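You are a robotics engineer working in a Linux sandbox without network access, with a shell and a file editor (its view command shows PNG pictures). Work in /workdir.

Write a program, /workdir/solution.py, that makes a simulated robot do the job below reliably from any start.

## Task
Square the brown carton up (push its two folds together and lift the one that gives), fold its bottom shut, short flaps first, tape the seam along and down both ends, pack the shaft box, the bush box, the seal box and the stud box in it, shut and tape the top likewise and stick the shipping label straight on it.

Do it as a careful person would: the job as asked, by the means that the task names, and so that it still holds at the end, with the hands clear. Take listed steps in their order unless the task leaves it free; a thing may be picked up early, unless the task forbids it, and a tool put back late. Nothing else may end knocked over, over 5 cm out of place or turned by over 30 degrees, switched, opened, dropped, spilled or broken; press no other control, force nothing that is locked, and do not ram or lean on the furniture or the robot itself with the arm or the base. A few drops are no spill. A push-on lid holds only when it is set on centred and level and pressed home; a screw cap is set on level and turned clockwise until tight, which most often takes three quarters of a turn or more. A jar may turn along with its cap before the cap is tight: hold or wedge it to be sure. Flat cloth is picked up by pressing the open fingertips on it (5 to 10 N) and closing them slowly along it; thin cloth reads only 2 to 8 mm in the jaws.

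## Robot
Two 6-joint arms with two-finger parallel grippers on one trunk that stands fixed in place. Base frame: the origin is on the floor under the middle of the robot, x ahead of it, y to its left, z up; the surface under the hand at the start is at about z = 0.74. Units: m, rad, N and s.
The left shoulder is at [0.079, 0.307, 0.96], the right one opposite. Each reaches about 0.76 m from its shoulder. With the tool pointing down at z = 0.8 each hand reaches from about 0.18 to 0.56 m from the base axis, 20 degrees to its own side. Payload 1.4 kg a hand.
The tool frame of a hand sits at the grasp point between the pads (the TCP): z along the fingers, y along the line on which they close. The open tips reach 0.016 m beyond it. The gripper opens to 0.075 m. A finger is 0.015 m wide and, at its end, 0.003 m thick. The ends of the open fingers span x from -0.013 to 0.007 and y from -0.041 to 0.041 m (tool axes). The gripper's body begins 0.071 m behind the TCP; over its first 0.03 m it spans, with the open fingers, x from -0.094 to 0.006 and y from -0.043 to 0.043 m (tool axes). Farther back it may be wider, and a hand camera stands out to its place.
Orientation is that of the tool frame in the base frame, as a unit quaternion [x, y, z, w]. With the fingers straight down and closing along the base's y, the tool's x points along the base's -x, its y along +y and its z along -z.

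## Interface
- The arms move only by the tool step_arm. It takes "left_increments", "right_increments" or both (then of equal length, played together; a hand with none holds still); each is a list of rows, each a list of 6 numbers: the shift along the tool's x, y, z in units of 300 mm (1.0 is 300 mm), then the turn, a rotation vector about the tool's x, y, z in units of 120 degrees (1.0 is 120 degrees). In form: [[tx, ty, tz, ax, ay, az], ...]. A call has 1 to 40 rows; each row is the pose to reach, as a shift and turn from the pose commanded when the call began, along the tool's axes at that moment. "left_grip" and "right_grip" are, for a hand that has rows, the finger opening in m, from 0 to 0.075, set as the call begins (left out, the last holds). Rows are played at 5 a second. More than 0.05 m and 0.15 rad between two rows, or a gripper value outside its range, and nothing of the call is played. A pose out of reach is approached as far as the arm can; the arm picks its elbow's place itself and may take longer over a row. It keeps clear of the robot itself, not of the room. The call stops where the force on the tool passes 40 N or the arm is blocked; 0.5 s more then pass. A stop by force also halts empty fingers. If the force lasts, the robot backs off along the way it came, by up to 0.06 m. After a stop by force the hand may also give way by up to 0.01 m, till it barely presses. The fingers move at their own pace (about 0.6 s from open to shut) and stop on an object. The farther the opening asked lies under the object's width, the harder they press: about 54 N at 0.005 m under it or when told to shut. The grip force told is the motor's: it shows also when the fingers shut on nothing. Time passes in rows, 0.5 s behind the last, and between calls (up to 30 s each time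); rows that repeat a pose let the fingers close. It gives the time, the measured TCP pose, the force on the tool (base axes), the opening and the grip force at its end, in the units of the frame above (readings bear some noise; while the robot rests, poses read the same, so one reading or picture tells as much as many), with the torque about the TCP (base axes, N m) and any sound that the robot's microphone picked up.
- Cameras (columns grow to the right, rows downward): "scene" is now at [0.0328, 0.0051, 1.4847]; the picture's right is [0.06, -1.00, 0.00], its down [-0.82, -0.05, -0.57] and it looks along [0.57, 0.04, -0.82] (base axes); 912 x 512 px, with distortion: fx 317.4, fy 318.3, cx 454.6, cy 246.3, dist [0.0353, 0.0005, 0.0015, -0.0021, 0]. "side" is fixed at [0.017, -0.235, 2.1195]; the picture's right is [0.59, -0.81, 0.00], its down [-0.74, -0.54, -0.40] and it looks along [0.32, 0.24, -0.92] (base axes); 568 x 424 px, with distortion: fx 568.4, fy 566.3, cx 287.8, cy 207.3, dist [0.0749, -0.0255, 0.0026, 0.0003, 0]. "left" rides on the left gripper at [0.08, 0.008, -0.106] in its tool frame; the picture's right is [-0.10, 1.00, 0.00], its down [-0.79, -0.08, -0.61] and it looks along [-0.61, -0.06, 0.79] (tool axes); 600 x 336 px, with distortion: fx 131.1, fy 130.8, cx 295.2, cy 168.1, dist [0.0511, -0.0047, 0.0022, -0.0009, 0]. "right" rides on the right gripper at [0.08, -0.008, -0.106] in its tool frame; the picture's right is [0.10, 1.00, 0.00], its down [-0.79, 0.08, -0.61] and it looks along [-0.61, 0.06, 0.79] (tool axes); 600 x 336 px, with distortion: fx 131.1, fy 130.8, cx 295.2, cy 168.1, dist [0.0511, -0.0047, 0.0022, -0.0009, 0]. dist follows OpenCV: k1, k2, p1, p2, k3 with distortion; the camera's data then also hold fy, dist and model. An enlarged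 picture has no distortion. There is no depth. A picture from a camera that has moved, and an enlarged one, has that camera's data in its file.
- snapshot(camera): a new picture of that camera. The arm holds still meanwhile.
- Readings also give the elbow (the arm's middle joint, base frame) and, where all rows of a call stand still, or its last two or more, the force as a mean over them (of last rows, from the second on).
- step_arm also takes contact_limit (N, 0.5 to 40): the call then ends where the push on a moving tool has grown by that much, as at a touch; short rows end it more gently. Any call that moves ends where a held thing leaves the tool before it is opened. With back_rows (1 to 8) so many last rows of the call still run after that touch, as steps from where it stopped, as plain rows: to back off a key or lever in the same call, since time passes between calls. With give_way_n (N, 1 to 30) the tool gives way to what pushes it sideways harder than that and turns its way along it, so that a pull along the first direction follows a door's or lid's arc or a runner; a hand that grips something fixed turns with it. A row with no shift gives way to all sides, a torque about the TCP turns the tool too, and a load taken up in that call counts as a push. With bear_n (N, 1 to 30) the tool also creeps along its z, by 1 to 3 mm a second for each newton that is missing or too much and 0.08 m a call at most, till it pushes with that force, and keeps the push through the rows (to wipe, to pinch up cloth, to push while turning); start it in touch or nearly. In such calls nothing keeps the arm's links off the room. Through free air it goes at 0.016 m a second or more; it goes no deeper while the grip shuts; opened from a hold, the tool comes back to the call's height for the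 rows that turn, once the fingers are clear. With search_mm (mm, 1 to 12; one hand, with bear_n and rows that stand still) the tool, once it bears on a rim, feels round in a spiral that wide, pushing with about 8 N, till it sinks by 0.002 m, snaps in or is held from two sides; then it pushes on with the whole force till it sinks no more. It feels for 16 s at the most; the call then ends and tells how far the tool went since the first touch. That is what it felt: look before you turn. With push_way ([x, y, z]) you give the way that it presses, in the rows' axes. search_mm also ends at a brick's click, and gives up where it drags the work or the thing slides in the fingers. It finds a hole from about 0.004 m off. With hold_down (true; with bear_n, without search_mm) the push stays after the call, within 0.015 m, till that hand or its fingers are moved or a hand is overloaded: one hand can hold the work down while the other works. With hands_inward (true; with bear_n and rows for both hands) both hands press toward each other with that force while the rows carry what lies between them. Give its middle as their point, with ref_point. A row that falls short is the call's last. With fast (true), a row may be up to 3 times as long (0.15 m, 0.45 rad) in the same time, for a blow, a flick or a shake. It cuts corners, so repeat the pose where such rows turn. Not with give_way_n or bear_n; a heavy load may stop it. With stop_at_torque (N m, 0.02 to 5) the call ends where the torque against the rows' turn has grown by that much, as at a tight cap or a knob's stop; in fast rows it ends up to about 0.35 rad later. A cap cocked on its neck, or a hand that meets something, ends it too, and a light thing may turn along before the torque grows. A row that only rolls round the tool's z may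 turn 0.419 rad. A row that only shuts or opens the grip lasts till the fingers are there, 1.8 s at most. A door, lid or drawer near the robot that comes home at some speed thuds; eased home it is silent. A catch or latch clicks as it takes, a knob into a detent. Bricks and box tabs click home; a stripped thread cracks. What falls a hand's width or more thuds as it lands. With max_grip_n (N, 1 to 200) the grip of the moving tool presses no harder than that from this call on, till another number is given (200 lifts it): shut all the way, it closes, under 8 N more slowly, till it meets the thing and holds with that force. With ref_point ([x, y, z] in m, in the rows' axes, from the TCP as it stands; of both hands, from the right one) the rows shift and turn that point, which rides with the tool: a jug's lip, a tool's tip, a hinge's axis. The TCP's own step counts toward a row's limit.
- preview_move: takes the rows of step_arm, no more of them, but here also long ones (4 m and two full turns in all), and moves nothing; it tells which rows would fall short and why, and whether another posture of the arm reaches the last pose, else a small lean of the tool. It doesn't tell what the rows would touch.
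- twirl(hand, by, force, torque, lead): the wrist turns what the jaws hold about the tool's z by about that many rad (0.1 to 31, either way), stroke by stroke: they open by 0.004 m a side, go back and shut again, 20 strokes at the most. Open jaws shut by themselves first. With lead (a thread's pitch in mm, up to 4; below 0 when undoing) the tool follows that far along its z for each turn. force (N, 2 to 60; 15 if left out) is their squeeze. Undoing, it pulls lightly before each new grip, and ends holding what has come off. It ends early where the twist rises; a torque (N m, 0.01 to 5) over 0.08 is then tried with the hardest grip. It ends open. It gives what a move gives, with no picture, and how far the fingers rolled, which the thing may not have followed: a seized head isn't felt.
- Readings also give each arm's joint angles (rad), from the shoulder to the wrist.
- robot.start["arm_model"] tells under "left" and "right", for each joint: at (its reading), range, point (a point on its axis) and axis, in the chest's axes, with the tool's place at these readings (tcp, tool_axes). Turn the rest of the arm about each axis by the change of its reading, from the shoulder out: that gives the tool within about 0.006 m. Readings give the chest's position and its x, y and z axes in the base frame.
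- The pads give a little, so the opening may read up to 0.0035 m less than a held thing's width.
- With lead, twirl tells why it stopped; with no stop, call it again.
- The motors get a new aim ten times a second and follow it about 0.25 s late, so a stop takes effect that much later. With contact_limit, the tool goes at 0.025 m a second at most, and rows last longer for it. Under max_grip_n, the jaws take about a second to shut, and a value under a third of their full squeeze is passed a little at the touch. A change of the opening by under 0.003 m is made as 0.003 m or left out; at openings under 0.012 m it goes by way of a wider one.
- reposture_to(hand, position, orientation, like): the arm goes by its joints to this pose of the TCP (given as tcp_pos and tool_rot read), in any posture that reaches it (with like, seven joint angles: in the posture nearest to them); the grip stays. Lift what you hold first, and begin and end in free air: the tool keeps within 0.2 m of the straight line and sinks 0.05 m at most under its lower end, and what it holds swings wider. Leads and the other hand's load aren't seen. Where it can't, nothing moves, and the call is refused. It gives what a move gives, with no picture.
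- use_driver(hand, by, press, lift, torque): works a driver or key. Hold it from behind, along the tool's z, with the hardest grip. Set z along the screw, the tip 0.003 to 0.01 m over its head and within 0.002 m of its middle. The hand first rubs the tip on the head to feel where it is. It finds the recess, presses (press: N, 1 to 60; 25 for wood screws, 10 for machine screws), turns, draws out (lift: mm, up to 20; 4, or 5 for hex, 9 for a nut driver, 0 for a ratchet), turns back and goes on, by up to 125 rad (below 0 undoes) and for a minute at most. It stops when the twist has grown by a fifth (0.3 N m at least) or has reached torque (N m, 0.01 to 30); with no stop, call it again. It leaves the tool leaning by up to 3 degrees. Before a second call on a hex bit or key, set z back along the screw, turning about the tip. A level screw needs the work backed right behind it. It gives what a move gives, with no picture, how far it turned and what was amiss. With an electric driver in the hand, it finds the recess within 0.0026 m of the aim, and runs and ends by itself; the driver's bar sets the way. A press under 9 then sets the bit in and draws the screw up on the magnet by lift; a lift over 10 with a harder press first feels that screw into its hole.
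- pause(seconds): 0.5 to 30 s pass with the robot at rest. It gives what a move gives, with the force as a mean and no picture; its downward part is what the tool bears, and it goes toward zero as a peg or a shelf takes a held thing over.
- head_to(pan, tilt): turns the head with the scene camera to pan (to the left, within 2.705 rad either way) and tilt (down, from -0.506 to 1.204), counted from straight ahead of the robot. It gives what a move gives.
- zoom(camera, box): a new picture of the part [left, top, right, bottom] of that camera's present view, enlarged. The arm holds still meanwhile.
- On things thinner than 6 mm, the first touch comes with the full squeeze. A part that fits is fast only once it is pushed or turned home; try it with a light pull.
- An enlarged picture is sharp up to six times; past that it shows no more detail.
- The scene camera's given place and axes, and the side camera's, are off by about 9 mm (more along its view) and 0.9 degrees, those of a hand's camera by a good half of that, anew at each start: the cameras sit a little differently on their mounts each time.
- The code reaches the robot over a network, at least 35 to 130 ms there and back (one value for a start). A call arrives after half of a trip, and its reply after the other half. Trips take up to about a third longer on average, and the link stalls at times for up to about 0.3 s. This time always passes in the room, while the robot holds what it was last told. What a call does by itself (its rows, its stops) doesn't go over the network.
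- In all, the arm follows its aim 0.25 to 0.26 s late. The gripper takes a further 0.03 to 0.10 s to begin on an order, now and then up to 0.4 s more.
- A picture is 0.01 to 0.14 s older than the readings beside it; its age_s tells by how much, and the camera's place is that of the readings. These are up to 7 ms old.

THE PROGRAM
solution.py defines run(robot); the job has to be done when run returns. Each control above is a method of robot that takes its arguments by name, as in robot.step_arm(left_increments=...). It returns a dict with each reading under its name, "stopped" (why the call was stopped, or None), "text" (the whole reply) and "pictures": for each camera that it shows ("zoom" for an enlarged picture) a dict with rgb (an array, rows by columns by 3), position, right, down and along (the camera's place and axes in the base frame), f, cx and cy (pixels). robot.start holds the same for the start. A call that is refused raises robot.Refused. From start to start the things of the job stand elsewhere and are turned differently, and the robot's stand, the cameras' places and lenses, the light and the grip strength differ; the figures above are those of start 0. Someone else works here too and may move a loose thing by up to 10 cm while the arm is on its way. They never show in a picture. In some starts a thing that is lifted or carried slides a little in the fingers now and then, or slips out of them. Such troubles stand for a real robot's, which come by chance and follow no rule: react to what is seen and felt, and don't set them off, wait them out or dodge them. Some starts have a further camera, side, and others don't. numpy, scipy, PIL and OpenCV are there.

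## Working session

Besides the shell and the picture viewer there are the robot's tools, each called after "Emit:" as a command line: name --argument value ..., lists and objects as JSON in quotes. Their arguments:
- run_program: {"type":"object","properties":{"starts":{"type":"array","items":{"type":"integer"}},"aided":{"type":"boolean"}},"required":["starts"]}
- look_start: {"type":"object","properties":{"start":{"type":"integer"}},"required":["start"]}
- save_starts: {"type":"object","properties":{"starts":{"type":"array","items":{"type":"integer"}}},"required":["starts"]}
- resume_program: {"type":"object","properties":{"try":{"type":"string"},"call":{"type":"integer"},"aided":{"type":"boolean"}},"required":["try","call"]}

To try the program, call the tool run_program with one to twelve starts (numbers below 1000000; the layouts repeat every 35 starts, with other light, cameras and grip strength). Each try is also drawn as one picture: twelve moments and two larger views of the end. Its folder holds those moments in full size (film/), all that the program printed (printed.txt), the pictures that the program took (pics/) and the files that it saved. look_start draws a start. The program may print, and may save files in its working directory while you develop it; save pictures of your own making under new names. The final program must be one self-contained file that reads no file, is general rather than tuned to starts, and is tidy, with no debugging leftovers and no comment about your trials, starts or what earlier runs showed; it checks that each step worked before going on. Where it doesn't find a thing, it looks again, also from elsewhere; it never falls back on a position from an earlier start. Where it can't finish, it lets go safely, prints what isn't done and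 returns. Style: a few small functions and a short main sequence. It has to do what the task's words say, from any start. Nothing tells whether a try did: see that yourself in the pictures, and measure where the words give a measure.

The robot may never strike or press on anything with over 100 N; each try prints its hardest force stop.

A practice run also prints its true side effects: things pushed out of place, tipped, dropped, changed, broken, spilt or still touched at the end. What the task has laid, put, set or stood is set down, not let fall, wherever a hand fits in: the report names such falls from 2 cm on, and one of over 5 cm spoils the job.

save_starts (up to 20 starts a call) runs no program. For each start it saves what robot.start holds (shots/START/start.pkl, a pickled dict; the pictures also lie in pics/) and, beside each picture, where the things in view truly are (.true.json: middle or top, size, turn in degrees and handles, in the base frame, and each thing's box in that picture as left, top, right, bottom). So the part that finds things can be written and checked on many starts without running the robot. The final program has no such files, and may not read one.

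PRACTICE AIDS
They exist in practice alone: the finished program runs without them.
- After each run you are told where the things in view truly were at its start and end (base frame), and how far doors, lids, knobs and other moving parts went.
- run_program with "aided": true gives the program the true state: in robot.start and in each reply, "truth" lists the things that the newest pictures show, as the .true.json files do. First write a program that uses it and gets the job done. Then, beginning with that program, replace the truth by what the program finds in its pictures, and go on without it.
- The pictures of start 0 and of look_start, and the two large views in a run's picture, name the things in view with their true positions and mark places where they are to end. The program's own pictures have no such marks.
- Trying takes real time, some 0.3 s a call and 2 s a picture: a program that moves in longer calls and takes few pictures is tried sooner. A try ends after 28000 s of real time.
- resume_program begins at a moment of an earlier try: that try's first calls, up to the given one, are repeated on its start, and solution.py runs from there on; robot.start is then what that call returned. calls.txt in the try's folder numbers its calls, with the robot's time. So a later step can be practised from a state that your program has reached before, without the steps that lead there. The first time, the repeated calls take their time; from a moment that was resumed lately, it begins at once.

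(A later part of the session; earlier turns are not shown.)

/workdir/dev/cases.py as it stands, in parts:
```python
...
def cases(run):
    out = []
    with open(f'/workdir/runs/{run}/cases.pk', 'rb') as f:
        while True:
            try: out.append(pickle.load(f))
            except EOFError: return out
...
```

```bash
cd /workdir && cat build.py dev/debug.py dev/aid.py dev/cases.py dev/lib.py mont.py; cat dev/dry.py
```

```text
"""build.py final | [aid] [RUN FIRST] [to LAST] [+file]"""
import sys, glob, pickle, re
a = sys.argv[1:]
parts = sorted(glob.glob('/workdir/src/*.py'))
text = lambda fs: ''.join(open(f).read() for f in fs)
if a == ['final']:
    s = re.sub(r'^ *log\(.*\n', '', text(parts), flags=re.M)
else:
    extra = [x[1:] for x in a if x[0] == '+']; a = [x for x in a if x[0] != '+']
    aid = 'aid' in a; a = [x for x in a if x != 'aid']; last = 99
    if 'to' in a: last = int(a[a.index('to') + 1]); a = a[:a.index('to')]
    run = (a[0] if '_' in a[0] else glob.glob(f'/workdir/runs/{int(a[0]):03d}_*')[0].split('/')[-1]) if a else None; first = int(a[1]) if a else 0
    k = next(i for i, f in enumerate(parts) if 'e_job' in f)
    s = text(parts[:k] + ['/workdir/dev/aid.py'] * aid + parts[k:] + ['/workdir/dev/debug.py'] + extra) + f'FROM, FIRST, LAST = {run!r}, {first}, min({last}, len(STEPS) - 1)\n'
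    if run: print(run, 'call', pickle.loads(pickle.load(open(f'/workdir/runs/{run}/steps.pk', 'rb'))[first])['n'])
open('/workdir/solution.py', 'w').write(s); compile(s, 'solution.py', 'exec')


# ---- development only
import pickle, time, traceback
from PIL import Image
np.set_printoptions(precision=3, suppress=True, linewidth=200)
T0 = time.time()
def log(*a): print(*a, file=open('o.txt', 'a'))
def shot(rig, name, camera='scene'):
    Image.fromarray(rig.call('snapshot', camera=camera)['pictures'][camera]['rgb']).save(name + '.png')
_call = Rig.call
def call(self, name, **k):
    self.n = getattr(self, 'n', 0) + 1; r = _call(self, name, **k)
    short = [v for a, v in r.items() if 'out of reach' in a]
    if r.get('stopped') or short: log('  STOP', self.n, str(r['stopped'])[:100], [x[:100] for x in short])
    return r
Rig.call = call
def run(robot):
    global STEPS
    rig = Rig(robot); states = {}
    if 'choose' in globals(): STEPS = choose(rig) or STEPS
    if FROM:
        states = {k: v for k, v in pickle.load(open(f'/workdir/runs/{FROM}/steps.pk', 'rb')).items() if k <= FIRST}
        state = pickle.loads(states[FIRST]); state['now'].update(rig.now); rig.__dict__.update(state)
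    def keep(i):
        states[i] = pickle.dumps({**{k: v for k, v in rig.__dict__.items() if k != 'robot'}, 'now': {k: v for k, v in rig.now.items() if k not in ('pictures', 'text')}})
        pickle.dump(states, open('steps.pk', 'wb'))
    for i, (name, step) in list(enumerate(STEPS))[FIRST:LAST + 1]:
        keep(i); log(f'== {i} {name}: call {getattr(rig, "n", 0)} t {rig.now["time"]:.0f} cpu {time.process_time():.0f} real {time.time() - T0:.0f}')
        try: step(rig)
        except Exception:
            log(traceback.format_exc()[-900:]); shot(rig, 'fail'); return
    keep(i + 1); log(f'== {i + 1} end: call {rig.n} t {rig.now["time"]:.0f} real {time.time() - T0:.0f}')
    if 'extra' in globals(): extra(rig)
IDS = {0: (0.715, 0.474), 1: (0.628, 0.256), 2: (0.681, 0.296), 3: (0.618, 0.419), 4: (0.514, 0.372), 5: (0.657, 0.217), 6: (0.479, 0.432), 7: (0.678, 0.203), 8: (0.653, 0.43), 9: (0.573, 0.331), 10: (0.731, 0.395), 11: (0.6, 0.187), 12: (0.474, 0.52), 13: (0.656, 0.513), 14: (0.576, 0.382), 15: (0.595, 0.473), 16: (0.575, 0.201), 17: (0.651, 0.368), 18: (0.563, 0.183), 19: (0.605, 0.214), 20: (0.662, 0.332), 21: (0.704, 0.321), 22: (0.412, 0.265), 23: (0.738, 0.358), 24: (0.559, 0.278), 25: (0.53, 0.38), 26: (0.72, 0.479), 27: (0.393, 0.534), 28: (0.616, 0.397), 29: (0.576, 0.41), 30: (0.654, 0.459), 31: (0.648, 0.315), 32: (0.541, 0.229), 33: (0.555, 0.318), 34: (0.573, 0.582)}
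def layout(rig):
    c = truth(rig)['shaft box']['centre'][:2]; return min(IDS, key=lambda s: np.hypot(*np.subtract(IDS[s], c)))


# ---- aided perception
def truth(rig, snap=True, at=None, radius=0.2):
    seen = rig.__dict__.setdefault('seen', {})
    t = {x['name'].replace('brown carton ', ''): x for x in rig.now.get('truth', [])}
    if any('wall' in k for k in t):
        for k in [k for k in seen if 'wall' in k]: del seen[k]
    seen.update(t)
    return seen
_plain = Rig.call
def _keeping(self, name, **k):
    truth(self); r = _plain(self, name, **k); truth(self); return r
Rig.call = _keeping
def true_tube(t):
    est = []
    for k in ('left wall', 'right wall', 'back wall'):
        if k not in t: continue
        x = t[k]; c = np.array(x['centre']); a = unit(x['axis']); d = c - x['pivot']; d = unit(d - (d @ a) * a)
        if k == 'back wall': s = 180 - x['now']; l = d; w = turn(a, s - 180) @ l; c = c - 0.087 * w
        else: s = x['now']; w = d if k == 'right wall' else -d; l = turn(a, 180 - s) @ w; c = c + 0.122 * l * (1 if k == 'right wall' else -1)
        est.append(np.r_[c, a, l, w, s])
    if not est: return None
    e = np.mean(est, 0); return dict(c=e[:3], a=unit(e[3:6]), l=unit(e[6:9]), w=unit(e[9:12]), s=e[12])
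def need(rig, test, at=None, radius=0.2):
    for n in range(2):
        t = truth(rig, True, at, radius)
        if test(t): return t
        rig.retire()
    raise Trouble('not seen')
def true_pose(x): return flat(*x['centre'][:2], x['yaw'], x['foot_top_z'][0])
def survey(rig):
    rig.blocks['table'] = [block(pose(), [0.15, -1, 0.6], [1.2, 1, 0.82])]
    truth(rig, False); rig.retire(); rig.call('head_to', pan=0, tilt=1.05); look(rig)
    find_table(rig, View(rig.now['pictures']['scene']))
    t = rig.seen
    lb = t['shipping label']; F = flat(*lb['centre'][:2], lb['yaw'] + 90) @ pose([0.026, 0, 0]); note(rig, 'feeder', F); find_label(rig)
    rig.places['gun home'] = find_gun(rig); find_carton(rig, 'flat')
    for name in BOXES: find_box(rig, name)
def find_gun(rig):
    t = truth(rig, True, rig.places['gun'][:3, 3] if 'gun' in rig.places else rig.seen['red tape gun']['centre'], 0.08)
    case(rig, 'gun', t['red tape gun']['centre'], 0.18); log('gun', t['red tape gun']['centre'], t['red tape gun']['yaw'], t['red tape gun']['tilt'])
    return note(rig, 'gun', true_pose(t['red tape gun'])) if 'red tape gun' in t else rig.places['gun']
def find_box(rig, name):
    t = truth(rig, True, rig.places[name][:3, 3] if name in rig.places else rig.seen[name]['centre'], 0.1)
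    if name in t: log(name, t[name]['centre'], t[name]['yaw'], t[name]['tilt'])
    return note(rig, name, true_pose(t[name])) if name in t else rig.places[name]
def flaps(t): return ' '.join(f"{''.join(w[0] for w in k.split())}={x['now']:.0f}" for k, x in sorted(t.items()) if 'now' in x and abs(x['now']) > 2)
def find_carton(rig, shape):
    t = need(rig, true_tube, rig.places['carton'][:3, 3] + 0.07 * Z if 'carton' in rig.places else None); f = true_tube(t); yaw = np.degrees(np.arctan2(-f['l'][0], f['l'][1]))
    C = flat(*f['c'][:2], yaw)
    if shape == 'flat': C = C @ pose([0, 0.087, 0])
    case(rig, shape, C[:3, 3] + 0.08 * Z, 0.25)
    log('carton', shape, C[:2, 3], round(f['c'][2], 3), round(yaw, 1), flaps(t))
    return note(rig, 'carton', C, shape)
def find_shear(rig, C):
    f = true_tube(truth(rig)); return round(f['s'], 1) if f else -1
def true_gun(rig):
    G = rig.at('right') @ np.linalg.inv(TAPING_GRASP)
    x = truth(rig, True, put(G, ROLLER), 0.1).get('red tape gun')
    if not x: return None
    c = put(G, [0, 0, 0.029]); h = put(G, [-0.0935, -0.0168, 0.029])
    R = Rotation.align_vectors([np.subtract(x['handles'][0], x['centre']), G[:3, 2]], [h - c, G[:3, 2]], weights=[100, 0.001])[0].as_matrix()
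    return np.array(x['centre']) + R @ (put(G, ROLLER) - c), put(G, ROLLER)
def find_roller(rig, C, end, guess):
    case(rig, 'roller', true_gun(rig)[1], 0.11); return put(np.linalg.inv(C), true_gun(rig)[0]) - (CREASE[end] + 0.0035) * Z
def turn_report(rig, stage):
    f = true_tube(truth(rig)); C, p, a = stage
    return f and (put(np.linalg.inv(C), f['c']), round(f['s']), 'axis', C[:3, :3].T @ f['a'], [put(np.linalg.inv(C), tip_of(rig.at(h))) - p for h in HANDS])
def tape_shot(rig, C, end): case(rig, 'taped', put(C, CREASE[end] * Z), 0.17)
def roller_report(rig, C, end):
    g = true_gun(rig); t = truth(rig, False); f = true_tube(t)
    if g is None: return ''
    mm = lambda p: ((put(np.linalg.inv(C), p) - (CREASE[end] + 0.0035) * Z) * 1000).round().astype(int).tolist()
    return f"true {mm(g[0])} read {mm(g[1])} box {mm(f['c'])[:2] if f else ''}"
def case(rig, name, point, radius):
    look(rig, np.asarray(point, float), radius)
    with open('cases.pk', 'ab') as f: pickle.dump((name, rig.n, rig.now['pictures']['zoom'], dict(rig.seen), {h: (rig.at(h), rig.opening(h)) for h in HANDS}), f)
def find_label(rig):
    x = truth(rig)['shipping label']; rig.places['label'] = flat(*x['centre'][:2], x['yaw'] + 90, 0.815); return rig.places['label']
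def find_held_label(rig, P):
    case(rig, 'label', P[:3, 3], 0.13); x = truth(rig)['shipping label']; log('label', x['centre'], x['yaw'], x['tilt'], x['foot_top_z']); return flat(*x['centre'][:2], x['yaw'] + 90, P[2, 3])
import pickle, sys, glob
from PIL import Image
def cases(run):
    out = []
    with open(f'/workdir/runs/{run}/cases.pk', 'rb') as f:
        while True:
            try: out.append(pickle.load(f))
            except EOFError: return out
if __name__ == '__main__':
    files = []
    for a in sys.argv[1:]:
        run, calls = a.split(':')
        for c in cases(run):
            if str(c[1]) in calls.split(',') or c[0] in calls.split(','):
                fn = f'/tmp/c_{run}_{c[1]}.png'; Image.fromarray(c[2]['rgb']).save(fn); files.append(fn)
    print(' '.join(files))
import glob, json, pickle, sys
import numpy as np
from PIL import Image
for f in sorted(glob.glob('/workdir/src/*.py')):
    if 'e_job' in f and 'survey' not in globals(): survey=None
    exec(open(f).read())
np.set_printoptions(precision=3, suppress=True, linewidth=200)
log=print
def pic(f):
    c=json.load(open(f[:-4]+'.json')); c['rgb']=np.array(Image.open(f).convert('RGB')); return c
class Fake(Rig):
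    def __init__(s):
        s.blocks={}; s.places={}; s.load={h:np.zeros((0,4)) for h in HANDS}; s.now={'left_opening':0.075,'right_opening':0.075}
import sys
from PIL import Image
def mont(files,out,cols=2,scale=1.0):
    ims=[Image.open(f).convert('RGB') for f in files]
    if scale!=1: ims=[i.resize((int(i.width*scale),int(i.height*scale)),Image.LANCZOS) for i in ims]
    W=max(i.width for i in ims);H=max(i.height for i in ims)
    rows=(len(ims)+cols-1)//cols
    m=Image.new('RGB',(W*cols,H*rows))
    for k,i in enumerate(ims): m.paste(i,((k%cols)*W,(k//cols)*H))
    m.save(out)
if __name__=='__main__':
    mont(sys.argv[4:],sys.argv[1],int(sys.argv[2]),float(sys.argv[3]))
"""dry.py [noise] layouts... : runs the job on an ideal robot and reports reach and clearance."""
import sys, time, traceback, inspect
exec(open('/workdir/dev/lib.py').read())
exec('def true_tube' + open('/workdir/dev/aid.py').read().split('def true_tube')[1].split('def need')[0])
def true_pose(x): return flat(*x['centre'][:2], x['yaw'], x['foot_top_z'][0])
def show(T): return f'({T[0,3]:.2f},{T[1,3]:.2f},{yaw_of(T):.0f})'
LAY = pickle.load(open('/workdir/dev/layouts.pk', 'rb'))
class Robot:
    def __init__(s, start):
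        s.start = start; s.T = {h: pose(start[h + '_tcp_pos'], Rotation.from_quat(start[h + '_tool_rot']).as_matrix()) for h in HANDS}
        s.open = {h: 0.075 for h in HANDS}; s.t = 0; s.width = 0; s.worst = {}; s.cpu = time.process_time()
    def reply(s):
        r = {'stopped': None, 'time': s.t}
        for h in HANDS: r.update({h + '_tcp_pos': s.T[h][:3, 3], h + '_tool_rot': Rotation.from_matrix(s.T[h][:3, :3]).as_quat(), h + '_opening': s.open[h]})
        return r
    def flag(s, what, v):
        who = [f.function for f in inspect.stack(0)[2:9] if f.function not in ('call', 'play', 'move', 'step_arm', 'track', 'shift', '<lambda>', 'grip', 'wrapped')][:2]
        k = (what, '<'.join(who)); s.worst[k] = min(v, s.worst.get(k, 9))
    def step_arm(s, **a):
        rows = {}
        for h in HANDS:
            if h + '_grip' in a: s.open[h] = max(a[h + '_grip'], s.width if a[h + '_grip'] == 0 else 0)
            if h + '_increments' not in a: continue
            inc = np.array(a[h + '_increments']); P = [s.T[h] @ pose(r[:3] * 0.3, Rotation.from_rotvec(r[3:] * np.radians(120)).as_matrix()) for r in inc]
            if any(d > 0.05 or g > 0.15 for d, g in map(gap, [s.T[h]] + P, P)): s.flag('STEP', -1)
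            rows[h] = P; s.T[h] = P[-1]; n = len(P)
        balls = {}
        for h in HANDS:
            q = np.array([joints(h, T) for T in rows.get(h, [s.T[h]])]); balls[h] = arm_balls(h, q, s.rig.riding(h, s.open[h]))
            if h not in rows: continue
            m = np.minimum(q - LOW, HIGH - q).min(0)
            if m.min() < -0.03: s.flag(f'{h[0]} joint{m.argmin() + 1}', m.min())
            for name, bl in [('body', BODY)] + list(s.rig.blocks.items()):
                if name in ('carton', 'table') or name == s.target: continue
                c = clearance(balls[h], bl).min()
                if c < (-0.006 if name == 'body' else -0.002): s.flag(f'{h[0]} {name}', c)
        c = min(clearance(balls['left'][min(i, len(balls['left']) - 1)][None], [], balls['right'][min(i, len(balls['right']) - 1)])[0] for i in range(0, n, 2))
        if c < 0.005: s.flag('arms', c)
        s.t += n / 5 + 0.6; return s.reply()
    def pause(s, seconds): s.t += seconds; return s.reply()
    def head_to(s, **a): s.t += 1; return s.reply()
def jitter(T, d, a): return pose(T[:3, 3] + NOISE * np.r_[RNG.uniform(-d, d, 2), 0], turn(Z, NOISE * RNG.uniform(-a, a)) @ T[:3, :3])
def find_gun(rig): return note(rig, 'gun', rig.places['gun'])
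def find_box(rig, name): return note(rig, name, rig.places[name])
def find_carton(rig, shape): return note(rig, 'carton', rig.places['carton'], shape)
def find_shear(rig, C): return rig.shear
def find_roller(rig, C, end, guess): return guess
def turn_report(*a): pass
def tape_shot(*a): pass
def flaps(*a): pass
def truth(*a): pass
Rig.anchor = lambda s, h: s.adrift.discard(h)
Rig.allows = lambda *a: True
def span(rig): rig.sp = getattr(rig, 'sp', 1) - 0.01; return rig.sp
def roller_report(*a): return ''
def find_label(rig): return rig.places['label']
def find_held_label(rig, P): return P
def wrap_fn(name, before=None, after=None):
    f = globals()[name]
    def wrapped(rig, *a, **k):
        if before: before(rig, *a)
        r = f(rig, *a, **k)
        if after: after(rig, *a)
        return r
    globals()[name] = wrapped
def _p(rig, hand, name, grasp, width, *a): rig.robot.width = width; rig.robot.target = name; rig.robot.count[name] = rig.robot.count.get(name, 0) + 1
wrap_fn('pick', _p, lambda rig, *a: setattr(rig.robot, 'width', 0))
def _d(rig, start, goal, *a):
    rig.robot.count['drag'] = rig.robot.count.get('drag', 0) + 1; rig.places['carton'] = jitter(goal, 0.015, 3)
wrap_fn('drag', None, _d)
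wrap_fn('turn_over', None, lambda rig, *a: rig.places.update(carton=jitter(rig.places['carton'], 0.008, 3)))
wrap_fn('crack_open', None, lambda rig, *a: setattr(rig, 'shear', 45))
wrap_fn('lift_fold', None, lambda rig, C, angles: setattr(rig, 'shear', min(90, angles[-1])))
wrap_fn('fold_short_flaps', None, lambda rig, *a: rig.places.update(carton=jitter(rig.places['carton'], 0.015, 3)))
if 'slide_box' in globals():
    def _s(rig, name, place, *a): rig.robot.count['slide'] = rig.robot.count.get('slide', 0) + 1; note(rig, name, jitter(place, 0.01, 8))
    wrap_fn('slide_box', lambda rig, name, *a: setattr(rig.robot, 'target', name), _s)
wrap_fn('swing_poses_', None) if 0 else 0
wrap_fn('swing_to', lambda rig, *a: rig.robot.count.update(swing=rig.robot.count.get('swing', 0) + 1))
wrap_fn('take_label', lambda rig, *a: setattr(rig.robot, 'target', 'feeder'))
def setup(s):
    start = pickle.load(open(f'/workdir/shots/{s}/start.pkl', 'rb')); robot = Robot(start); rig = robot.rig = Rig(robot); robot.target = None; robot.count = {}
    t = {k.replace('brown carton ', ''): v for k, v in LAY[s].items()}
    fs = glob.glob(f'/workdir/runs/064_start{s}/data.pk')
    if fs: T, d = pickle.load(open(fs[0], 'rb')); t.update({k.replace('brown carton ', ''): v for k, v in T.items()}); find_table(rig, View(d['wide']))
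    else:
        near, right, left, foot, a, b = TABLES[s]
        rig.table = block(pose(), [near, right, -2], [near + 0.7, left, 0]); rig.blocks['table'] = [block(pose(), [near - 0.02, right, 0.6], [1.2, left, TABLE])]
        rig.blocks['leaflet'] = [block(pose([foot - 0.005, 0, TABLE], turn(Y, 12)), [0, a - 0.01, 0], [0.12, b + 0.01, 0.29])]
    lb = t['shipping label']; rig.places['label'] = flat(*lb['centre'][:2], lb['yaw'] + 90, 0.815); note(rig, 'feeder', flat(*lb['centre'][:2], lb['yaw'] + 90) @ pose([0.026, 0, 0]))
    f = true_tube(t); C = note(rig, 'carton', flat(*f['c'][:2], np.degrees(np.arctan2(-f['l'][0], f['l'][1]))) @ pose([0, 0.087, 0]), 'flat')
    rig.places['gun home'] = note(rig, 'gun', true_pose(t['red tape gun']) if 'red tape gun' in t else flat(lb['centre'][0] + 0.05, lb['centre'][1] + 0.17, 0))
    for b in BOXES: note(rig, b, true_pose(t[b]))
    rig.retire(); rig.shear = 0
    return rig
TABLES = pickle.load(open('/workdir/dev/tables.pk', 'rb'))
log = lambda *a: 0
if __name__ == '__main__':
    NOISE = float(sys.argv[1]); last = int(sys.argv[2])
    for s in map(int, sys.argv[3:]) if sys.argv[3:] else range(35):
        RNG = np.random.default_rng(s); t0 = time.process_time(); rig = setup(s); err = ''
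        for i, (name, step) in list(enumerate(STEPS))[1:last + 1]:
            rig.robot.target = None
            try: step(rig)
            except Trouble as e: err = f'FAIL {i} {e} @' + '<'.join(f.name for f in traceback.extract_tb(e.__traceback__)[::-1][:4] if f.name != 'wrapped'); break
        R = rig.robot
        print(s, f't {R.t:.0f} cpu {time.process_time() - t0:.0f}', {k[:4]: v for k, v in R.count.items()}, *(show(rig.places[k]) for k in ('squaring', 'station', 'bench', 'bottom taping') if k in rig.places), err,
              '; '.join(f'{k[0]} {v:.3f} {k[1]}' for k, v in R.worst.items()), flush=True)
```

```bash
cd /workdir && nproc && free -g | head -2 && grep -h "^==" runs/072_start3/o.txt runs/071_start19/o.txt && sed -n '/== 5/,/== 8/p' runs/072_start14/o.txt | cut -c1-220 | head -30; sed -n '/== 5/,/== 8/p' runs/071_start19/o.txt | cut -c1-220 | head -60; ls runs | tail -30 | tr '\n' ' '
```

```text
2
               total        used        free      shared  buff/cache   available
Mem:               3           0           3           0           0           3
== 0 looking over the table: call 0 t 0 cpu 0 real 0
== 1 readying the tape gun: call 8 t 10 cpu 0 real 37
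== 2 clearing the table: call 33 t 56 cpu 2 real 260
== 3 squaring the carton: call 52 t 106 cpu 12 real 449
== 4 turning it bottom up: call 81 t 189 cpu 12 real 822
== 5 folding the short bottom flaps: call 93 t 211 cpu 13 real 907
== 6 folding the long bottom flaps: call 99 t 266 cpu 13 real 1070
== 7 taping the bottom: call 128 t 318 cpu 14 real 1261
== 8 turning it upright: call 176 t 404 cpu 15 real 1721
== 0 looking over the table: call 0 t 0 cpu 0 real 0
== 1 readying the tape gun: call 6 t 8 cpu 1 real 27
== 2 clearing the table: call 30 t 50 cpu 2 real 190
== 3 crack trials: call 49 t 99 cpu 12 real 347
== 4 turning it bottom up: call 133 t 268 cpu 13 real 898
== 5 folding the short bottom flaps: call 140 t 286 cpu 13 real 964
== 6 folding the long bottom flaps: call 146 t 342 cpu 13 real 1148
== 7 taping the bottom: call 189 t 432 cpu 14 real 1436
== 8 turning it upright: call 225 t 514 cpu 16 real 1866
== 9 end: call 247 t 580 real 2089
== 5 folding the short bottom flaps: call 93 t 214 cpu 12 real 947
carton bottom open [0.482 0.035] 0.876 4.9 bw=91 lw=89 rw=89
== 6 folding the long bottom flaps: call 99 t 269 cpu 12 real 1110
carton bottom open [0.478 0.102] 0.876 4.6 bw=91 lbf=80 lw=89 rbf=19 rw=89
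carton bottom open [ 0.417 -0.028] 0.876 52.8 bw=92 lbf=80 lw=88 rbf=19 rw=88
long 1 btf=6 bw=92 fbf=3 ftf=-8 lbf=80 lw=88 rbf=19 rw=88 [array([  0.284, -25.072, -16.084]), array([ 11.886,  22.502, -19.541])]
== 7 taping the bottom: call 128 t 318 cpu 12 real 1320
gun [0.388, -0.53, 0.769] -179.0 0
carton bottom ajar [ 0.428 -0.034] 0.876 62.3 bw=90 lbf=80 lw=90 rbf=19 rw=90
hold -0.018133730758074337 [  3.162  -1.912 -15.394] bw=92 lbf=113 lw=88 rbf=19
carton bottom shut [ 0.403 -0.09 ] 0.876 71.0 bw=92 lbf=113 lw=88 rbf=19
roll (-0.16, 0.03, -3) (0, 0) true [21, -161, 19] read [1, -161, 31] box [0, 0] [0. 0. 0.] 
roll (-0.163, -0.06, -3) (0, 0) true [2, -165, -68] read [-20, -163, -58] box [0, 0] [20.498  0.     0.   ] 
roll (-0.1365, -0.06, -3) (6, 0) true [-4, -137, -74] read [-24, -130, -64] box [1, 0] [20.498  0.     0.   ] 
roll (-0.1365, -0.06, -3) (6, 0) true [-5, -138, -74] read [-23, -129, -64] box [0, 0] [20.498 -6.706  0.   ] 
roll (-0.1365, 0.025, -3) (6, 0) true [-3, -130, 12] read [-23, -122, 23] box [-3, 2] [20.498 -6.706  0.   ] 
roll (-0.116, 0.025, -3) (0, 0) true [-4, -129, 13] read [-23, -125, 25] box [-3, 2] [20.498 -6.706  0.   ] 
roll (-0.116, 0.0125, -3) (0, -7) true [-11, -136, -22] read [-27, -129, -10] box [-3, 2] [20.498 -6.706  0.   ] 
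roll (-0.116, 0.0125, -3) (0, -7) true [-10, -135, -42] read [-28, -130, -31] box [-3, 2] [20.498 -6.706 22.157] 
roll (-0.02, 0.0125, -15) (0, -7) true [-44, -115, -32] read [-51, -99, -16] box [-24, 23] [18.315 -6.706 22.157] 
  STOP 159 stopped in row 2 (left hand): the held thing left the tool; the commanded pose is now the measured o []
hold -0.02070426097269273 [  0.784  -7.426 -14.552] bw=92 lbf=107 lw=88 rbf=20 rw=88
roll (0.09, 0.0125, -48) (0, -7) true [-132, 12, 4] read [-52, -4, -11] box [-24, 90] [ 7.332 -6.706 22.157] 
roll (0.09, 0.0125, -48) (0, -7) true [-133, 20, 4] read [-45, 0, -14] box [-26, 92] [ 7.332 -6.706 22.157] 
roll (0.09, 0.0125, -48) (0, -7) true [-133, 19, 6] read [-44, 0, -14] box [-26, 92] [ 7.332 -6.706 25.   ] 
roll (0.12, 0.0125, -48) (0, -7) true [-57, 76, -43] read [42, 34, -64] box [-25, 92] [-88.799  -6.706  25.   ] 
roll (0.156, 0.0125, -48) (0, -4) true [-32, 115, -42] read [70, 82, -59] box [-30, 100] [-88.799  -6.706  25.   ] 
roll (0.15, -0.008, -48) (0, 0) true [-6, 103, -38] read [99, 74, -42] box [-30, 100] [-88.799  -6.706  25.   ] 
roll (0.1365, -0.008, -48) (-6, 0) true [-15, 71, -24] read [81, 33, -24] box [-30, 99] [-88.799  -6.706  25.   ] 
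roll (0.1365, -0.008, -48) (-6, 0) true [-9, 49, -22] read [89, 18, -22] box [-24, 86] [-88.799  25.     25.   ] 
== 5 folding the short bottom flaps: call 140 t 286 cpu 13 real 964
carton bottom open [0.444 0.006] 0.876 -3.8 bw=88 lw=92 rw=92
== 6 folding the long bottom flaps: call 146 t 342 cpu 13 real 1148
carton bottom open [0.442 0.006] 0.876 -4.1 bw=88 lbf=93 lw=92 rbf=88
carton bottom open [ 0.44  -0.032] 0.876 59.6 bw=92 lbf=93 lw=88 rbf=88 rw=88
carton bottom open [ 0.42  -0.027] 0.876 43.7 bw=92 lbf=93 lw=88 rbf=88 rw=88
long 0 bw=92 lbf=93 lw=88 rbf=88 rw=88 [array([-0.287,  0.5  ,  0.742]), array([ 0.338, -0.574,  0.282])] [ 0.    -0.     0.136]
long 0.1 bbf=2 bw=92 fbf=3 lbf=93 lw=88 rbf=88 rw=88 [array([-1.027, -0.185,  0.775]), array([ 0.546, -0.266,  0.207])] [ 0.003 -0.004  0.136]
long 0.2 bbf=7 bw=92 fbf=7 lbf=93 lw=88 rbf=88 rw=88 [array([-1.818, -0.98 ,  0.553]), array([ 1.444,  1.234, -0.278])] [ 0.004 -0.015  0.136]
long 0.35 bbf=13 bw=92 fbf=14 lbf=93 lw=88 rbf=88 rw=88 [array([-2.755, -3.978, -1.303]), array([ 2.248,  3.036, -1.07 ])] [ 0.012 -0.017  0.136]
long 0.5 bbf=36 bw=92 fbf=27 lbf=93 lw=88 rbf=89 rw=88 [array([-3.078, -4.503, -2.293]), array([ 2.372,  3.926, -1.918])] [ 0.013 -0.013  0.136]
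long 0.65 bbf=51 bw=92 fbf=39 lbf=93 lw=88 rbf=89 rw=88 [array([-3.34 , -4.538, -3.35 ]), array([ 2.892,  3.956, -3.453])] [ 0.014 -0.01   0.136]
long 0.8 bbf=66 bw=91 fbf=56 lbf=93 lw=89 rbf=89 rw=89 [array([-3.526, -3.905, -4.317]), array([ 3.386,  2.839, -4.856])] [ 0.013 -0.01   0.136]
long 0.9 bbf=78 bw=88 fbf=70 ftf=2 lbf=93 lw=92 rbf=89 rw=92 [array([-2.76 , -3.048, -5.203]), array([ 3.246,  1.436, -5.562])] [ 0.009 -0.009  0.136]
long 1 bbf=88 bw=88 fbf=82 ftf=2 lbf=93 lw=92 rbf=90 rw=92 [array([-1.908, -2.255, -6.219]), array([ 2.567, -0.31 , -5.454])] [ 0.009 -0.009  0.136]
long 1 bbf=90 bw=88 fbf=83 ftf=2 lbf=93 lw=92 rbf=90 rw=92 [array([-1.271, -1.266, -6.477]), array([ 1.919, -1.805, -5.08 ])] [ 0.009 -0.009  0.136]
== 7 taping the bottom: call 189 t 432 cpu 14 real 1436
gun [0.363, -0.594, 0.769] 177.0 0
carton bottom ajar [ 0.436 -0.029] 0.876 67.8 bbf=53 bw=90 fbf=49 lbf=93 lw=90 rbf=88
carton bottom shut [ 0.436 -0.029] 0.876 67.8 bbf=90 bw=90 fbf=90 lbf=93 lw=90 rbf=90
roll (-0.17, -0.06, -3) (0, 0) ('true [ -1.215 -155.945 -62.064] read [  3.81 -169.094 -65.114]', array([ 2., -0.])) 
roll (-0.137, -0.06, -3) (0, 0) ('true [ -0.795 -136.54  -56.161] read [  4.598 -150.044 -59.03 ]', array([ 2., -0.])) 
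roll (-0.137, -0.06, -3) (6, 0) ('true [ -1.385 -137.92  -54.623] read [  4.933 -143.275 -58.658]', array([0., 0.])) 
roll (-0.137, -0.003, -3) (6, 0) ('true [ -4.347 -133.2   -7.294] read [  3.131 -140.804 -10.281]', array([0., 3.])) rip, rip
roll (-0.133, 0.009, -3) (4, -4) ('true [ -5.938 -136.34  -12.474] read [ -1.386 -142.512 -15.315]', array([-2.,  1.])) rip, rip
roll (-0.02, 0.0125, -15) (0, -7) ('true [-25.352 -57.044 -15.292] read [-19.889 -64.493 -18.447]', array([-8., 80.])) rip, rip
roll (0.122, 0.0125, -48) (0, -7) ('true [-50.993 140.892 -54.007] read [-39.656 127.541 -53.159]', array([130.,  32.])) , ripripsnap
roll (0.133, 0.009, -48) (-4, -4) ('true [-43.655 114.047 -21.922] read [-32.553 99.98 -18.775]', array([130.,  32.])) , ripripsnap
roll (0.137, -0.003, -48) (-6, 0) ('true [-29.812 94.645 16.184] read [-17.693 80.888 20.001]', array([130.,  32.])) , ripripsnap
roll (0.137, -0.06, -48) (-6, 0) ('true [-27.661 94.603 -42.198] read [-17.492 80.148 -37.781]', array([130.,  32.])) , ripripsnap
roll (0.137, -0.06, -20) (-5, 0) ('true [ -6.8  89.003 -37.385] read [ 3.216 71.968 -37.503]', array([130.,  32.])) , ripripsnap
roll (0.17, 0.04, -35) (0, 0) ('true [ -5.795 172.835 42.592] read [ 4.662 158.452 44.402]', array([130.,  32.])) , ripripsnap
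== 8 turning it upright: call 225 t 514 cpu 16 real 1866
065_start1 066_start1 067_start1 068_start1 068_start11 068_start15 068_start3 068_start32 068_start9 069_start1 069_start11 069_start12 069_start15 069_start3 069_start32 070_start14 070_start15 070_start19 070_start3 070_start32 071_start1 071_start14 071_start15 071_start19 071_start3 072_start1 072_start14 072_start19 072_start25 072_start3 
```

```bash
cd /workdir && python3 -c "
import pickle
from dev.cases import cases
c=cases('072_start3')
for x in c[:40]: print(x[0],x[1],end='; ')
import json
t=[x for x in c if x[0]=='bottom open'][0][3]
for k,v in t.items(): print(k, v)
"; ls runs/072_start3 | head -20; head -30 runs/072_start3/calls.txt
```

```text
gun 7; flat 8; gun 9; gun 21; flat 34; flat 42; flat 53; lying 82; bottom open 94; bottom open 101; bottom open 114; gun 129; bottom ajar 135; bottom shut 143; roller 146; roller 154; roller 157; roller 165; taped 176; bottom shut 185; brown carton {'name': 'brown carton', 'centre': [0.356, -0.001, 0.876], 'size': [0.24, 0.101, 0.004], 'yaw': -88.0, 'tilt': 90, 'foot_top_z': [0.826, 0.927]}
shaft box {'name': 'shaft box', 'centre': [0.618, 0.419, 0.765], 'size': [0.096, 0.052, 0.05], 'yaw': 118.0, 'tilt': 0, 'foot_top_z': [0.74, 0.79]}
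inside {'name': 'brown carton inside', 'top': [0.442, 0.001, 0.921], 'size': [0.228, 0.158], 'yaw': -88.0}
bush box {'name': 'bush box', 'centre': [0.628, 0.264, 0.757], 'size': [0.072, 0.046, 0.034], 'yaw': 91.0, 'tilt': 0, 'foot_top_z': [0.74, 0.774]}
seal box {'name': 'seal box', 'centre': [0.402, 0.455, 0.753], 'size': [0.056, 0.05, 0.026], 'yaw': -55.0, 'tilt': 0, 'foot_top_z': [0.74, 0.766]}
stud box {'name': 'stud box', 'centre': [0.547, 0.377, 0.754], 'size': [0.084, 0.032, 0.028], 'yaw': 121.0, 'tilt': 0, 'foot_top_z': [0.74, 0.768]}
shipping label {'name': 'shipping label', 'centre': [0.476, -0.45, 0.815], 'size': [0.076, 0.114, 0.0], 'yaw': -97.0, 'tilt': 0, 'foot_top_z': [0.814, 0.816]}
back bottom flap {'name': 'brown carton back bottom flap', 'centre': [0.529, -0.002, 0.97], 'handles': [[0.53, -0.041, 1.005]], 'moves': 'turns', 'axis': [0.03, -1.0, 0.0], 'pivot': [0.529, -0.002, 0.927], 'now': 0.4, 'shut_open': [90.0, 0.0]}
front bottom flap {'name': 'brown carton front bottom flap', 'centre': [0.336, 0.135, 0.743], 'handles': [[0.294, 0.166, 0.743]], 'moves': 'turns', 'axis': [-0.2, 0.98, 0.0], 'pivot': [0.378, 0.144, 0.742], 'now': 1.2, 'shut_open': [90.0, 0.0]}
left bottom flap {'name': 'brown carton left bottom flap', 'centre': [0.439, 0.12, 0.966], 'handles': [[0.466, 0.12, 1.001]], 'moves': 'turns', 'axis': [1.0, -0.01, 0.0], 'pivot': [0.439, 0.12, 0.923], 'now': 0.0, 'shut_open': [90.0, 0.0]}
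back top flap {'name': 'brown carton back top flap', 'centre': [0.529, -0.002, 0.783], 'handles': [[0.528, -0.002, 0.748]], 'moves': 'turns', 'axis': [-0.03, 1.0, 0.0], 'pivot': [0.529, -0.002, 0.826], 'now': 0.7, 'shut_open': [90.0, 0.0]}
red tape gun {'name': 'red tape gun', 'centre': [0.34, -0.605, 0.769], 'size': [0.307, 0.125, 0.058], 'yaw': 91.0, 'tilt': 0, 'foot_top_z': [0.74, 0.798], 'handles': [[0.36, -0.698, 0.769]]}
front top flap {'name': 'brown carton front top flap', 'centre': [0.52, 0.173, 0.742], 'handles': [[0.554, 0.18, 0.742]], 'moves': 'turns', 'axis': [0.2, -0.98, 0.0], 'pivot': [0.478, 0.164, 0.742], 'now': 0.2, 'shut_open': [90.0, 0.0]}
left top flap {'name': 'brown carton left top flap', 'centre': [0.439, 0.119, 0.787], 'handles': [[0.439, 0.118, 0.752]], 'moves': 'turns', 'axis': [-1.0, 0.01, 0.0], 'pivot': [0.439, 0.12, 0.83], 'now': 1.3, 'shut_open': [90.0, 0.0]}
label feeder {'name': 'label feeder', 'centre': [0.502, -0.453, 0.777], 'size': [0.12, 0.118, 0.075], 'yaw': -97.0, 'tilt': 0, 'foot_top_z': [0.74, 0.815]}
spares carton leaflet {'name': 'spares carton leaflet', 'centre': [0.816, 0.148, 0.873], 'size': [0.42, 0.193, 0.265], 'yaw': -98.0, 'tilt': 0, 'foot_top_z': [0.74, 1.005]}
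right bottom flap {'name': 'brown carton right bottom flap', 'centre': [0.446, -0.123, 0.966], 'handles': [[0.419, -0.123, 1.001]], 'moves': 'turns', 'axis': [-1.0, 0.01, 0.0], 'pivot': [0.446, -0.123, 0.923], 'now': -0.0, 'shut_open': [90.0, 0.0]}
right top flap {'name': 'brown carton right top flap', 'centre': [0.446, -0.123, 0.787], 'handles': [[0.446, -0.123, 0.752]], 'moves': 'turns', 'axis': [1.0, -0.01, 0.0], 'pivot': [0.446, -0.123, 0.83], 'now': -0.0, 'shut_open': [90.0, 0.0]}
left wall {'name': 'brown carton left wall', 'centre': [0.439, 0.12, 0.876], 'moves': 'turns', 'axis': [0.0, 0.0, 1.0], 'pivot': [0.524, 0.118, 0.876], 'now': 88.0, 'shut_open': [90.0, 0.0]}
right wall {'name': 'brown carton right wall', 'centre': [0.446, -0.123, 0.876], 'moves': 'turns', 'axis': [0.0, 0.0, 1.0], 'pivot': [0.361, -0.121, 0.876], 'now': 88.0, 'shut_open': [90.0, 0.0]}
back wall {'name': 'brown carton back wall', 'centre': [0.529, -0.002, 0.876], 'moves': 'turns', 'axis': [0.0, 0.0, 1.0], 'pivot': [0.531, -0.122, 0.876], 'now': 92.0, 'shut_open': [90.0, 0.0]}
calls.txt
cases.pk
fail.png
film
film.png
o.txt
pics
printed.txt
solution.py
steps.pk
1 0.8 s reposture_to
2 3.1 s step_arm
3 3.9 s reposture_to
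4 8.4 s step_arm
5 9.5 s head_to
6 9.6 s snapshot
7 9.6 s zoom
8 9.7 s zoom
9 9.9 s zoom
10 13.8 s step_arm
11 14.6 s step_arm
12 15.7 s step_arm
13 17.1 s step_arm
14 18.2 s step_arm
15 20.6 s step_arm
16 21.5 s step_arm
17 22.3 s step_arm
18 23.6 s step_arm
19 25.8 s step_arm
20 27.4 s step_arm
21 27.4 s zoom
22 33.6 s step_arm
23 34.4 s step_arm
24 35.6 s step_arm
25 37.1 s step_arm
26 38.3 s step_arm
27 47.6 s step_arm
28 49.8 s step_arm
29 50.7 s step_arm
30 51.5 s step_arm
```

```bash
cd /workdir && cut -c1-200 runs/072_start1/o.txt | head -60; cut -c1-200 runs/072_start25/o.txt | sed -n '/== 3/,$p' | head -24; sed -n '/== 6/,/== 7/p' runs/072_start3/o.txt | cut -c1-200
```

```text
== 0 looking over the table: call 0 t 0 cpu 0 real 0
table 0.3200000000000002 [-0.718  0.57 ] leaflet 0.7560000000000006 -0.17799999999999938 0.233480000000001
gun [0.53, -0.33, 0.769] 7.0 0
carton flat [0.463 0.047] 0.748 -1.7 bw=178
shaft box [0.628, 0.256, 0.765] 17.0 0
bush box [0.725, 0.146, 0.757] -41.0 0
seal box [0.431, 0.351, 0.753] 72.0 0
stud box [0.412, 0.238, 0.754] 120.0 0
== 1 readying the tape gun: call 8 t 10 cpu 0 real 42
gun [0.53, -0.33, 0.769] 7.0 0
gun [0.39, -0.163, 0.779] -70.0 2
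== 2 clearing the table: call 32 t 55 cpu 2 real 266
carton flat [0.463 0.047] 0.748 -1.7 bw=178
shaft box [0.628, 0.256, 0.765] 17.0 0
bush box [0.725, 0.146, 0.757] -41.0 0
seal box [0.431, 0.351, 0.753] 72.0 0
stud box [0.412, 0.238, 0.754] 120.0 0
carton flat [0.458 0.025] 0.748 4.6 bw=178
shaft box [0.628, 0.256, 0.765] 17.0 0
bush box [0.725, 0.146, 0.757] -41.0 0
seal box [0.431, 0.351, 0.753] 72.0 0
stud box [0.412, 0.238, 0.754] 120.0 0
shaft box [0.628, 0.256, 0.765] 17.0 0
bush box [0.725, 0.146, 0.757] -41.0 0
seal box [0.431, 0.351, 0.753] 72.0 0
stud box [0.349, 0.345, 0.754] 90.0 0
shaft box [0.628, 0.256, 0.765] 17.0 0
bush box [0.725, 0.146, 0.757] -41.0 0
seal box [0.43, 0.374, 0.753] -1.0 0
stud box [0.349, 0.345, 0.754] 90.0 0
  STOP 64 stopped in row 20 (left hand): the arm was blocked (hand on something outside); the commanded pose i []
shaft box [0.628, 0.256, 0.765] 17.0 0
bush box [0.725, 0.146, 0.757] -41.0 0
seal box [0.43, 0.374, 0.753] -1.0 0
stud box [0.349, 0.345, 0.754] 90.0 0
  STOP 70 stopped in row 19 (left hand): the arm was blocked (hand on something outside); the commanded pose i []
shaft box [0.628, 0.256, 0.765] 17.0 0
bush box [0.725, 0.146, 0.757] -41.0 0
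seal box [0.43, 0.374, 0.753] -1.0 0
stud box [0.349, 0.345, 0.754] 90.0 0
shaft box [0.628, 0.256, 0.765] 17.0 0
bush box [0.726, 0.146, 0.757] -41.0 0
seal box [0.43, 0.374, 0.753] -1.0 0
stud box [0.349, 0.345, 0.754] 90.0 0
  STOP 81 stopped in row 19 (left hand): the arm was blocked (hand on something outside); the commanded pose i []
shaft box [0.628, 0.256, 0.765] 17.0 0
bush box [0.726, 0.146, 0.757] -41.0 0
seal box [0.43, 0.374, 0.753] -1.0 0
stud box [0.349, 0.345, 0.754] 90.0 0
  STOP 87 stopped in row 19 (left hand): the arm was blocked (hand on something outside); the commanded pose i []
shaft box [0.628, 0.256, 0.765] 17.0 0
bush box [0.726, 0.146, 0.757] -41.0 0
seal box [0.43, 0.374, 0.753] -1.0 0
stud box [0.349, 0.345, 0.754] 90.0 0
  STOP 93 stopped in row 19 (left hand): the arm was blocked (hand on something outside); the commanded pose i []
shaft box [0.628, 0.256, 0.765] 17.0 0
bush box [0.726, 0.146, 0.757] -41.0 0
seal box [0.43, 0.374, 0.753] -1.0 0
stud box [0.349, 0.345, 0.754] 90.0 0
  STOP 99 stopped in row 19 (left hand): the arm was blocked (hand on something outside); the commanded pose i []
== 3 squaring the carton: call 62 t 121 cpu 11 real 538
carton flat [0.399 0.13 ] 0.746 9.2 
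hover 0.001290097423302659 -0.00019999999999997624 0.7452892146482749
crack 2.0 -82.5
crack 2.0 -19.6
cracked True 2.0
lift 11 2.0 [-0.023  0.054  0.029] [-0.004 -0.05   0.025] 0.27
lift 16 2.0 [-0.019  0.047  0.02 ] [-0.005 -0.045  0.02 ] 0.282
lift 22 2.0 [-0.018  0.039  0.014] [-0.004 -0.034  0.015] 0.297
lift 30 2.0 [-0.012  0.028  0.008] [-0.004 -0.025  0.008] 0.313
lift 45 2.0 [-0.01   0.019  0.002] [-0.004 -0.022  0.009] 0.307
carton flat [0.389 0.187] 0.748 7.5 bw=178
hover 0.0038294372515228475 -0.00040000000000006523 0.7460103773254949
crack 2.0 -85.6
crack 2.0 -16.6
cracked True 2.0
lift 11 2.0 [-0.021  0.051  0.03 ] [-0.009 -0.057  0.027] 0.267
lift 16 2.0 [-0.019  0.045  0.021] [-0.009 -0.05   0.022] 0.279
lift 22 2.0 [-0.016  0.036  0.015] [-0.006 -0.039  0.014] 0.296
lift 30 2.0 [-0.012  0.025  0.008] [-0.006 -0.029  0.009] 0.312
lift 45 2.0 [-0.007  0.016  0.002] [-0.006 -0.025  0.009] 0.308
carton flat [0.384 0.229] 0.748 5.7 bw=178
hover 0.006150757595082544 -0.00019999999999997624 0.7462770662592721
crack 2.0 -94.2
== 6 folding the long bottom flaps: call 99 t 266 cpu 13 real 1070
carton bottom open [ 0.441 -0.   ] 0.876 0.8 bw=92 lbf=88 lw=88 rbf=90
carton bottom open [ 0.476 -0.031] 0.876 53.4 bw=92 lbf=88 lw=88 rbf=89 rw=88
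long 1 bbf=20 bw=92 fbf=44 lbf=89 lw=88 rbf=89 rw=88 [array([ 0.358, -4.461, -2.315]), array([  3.051,   4.567, -13.457])]
== 7 taping the bottom: call 128 t 318 cpu 14 real 1261
```

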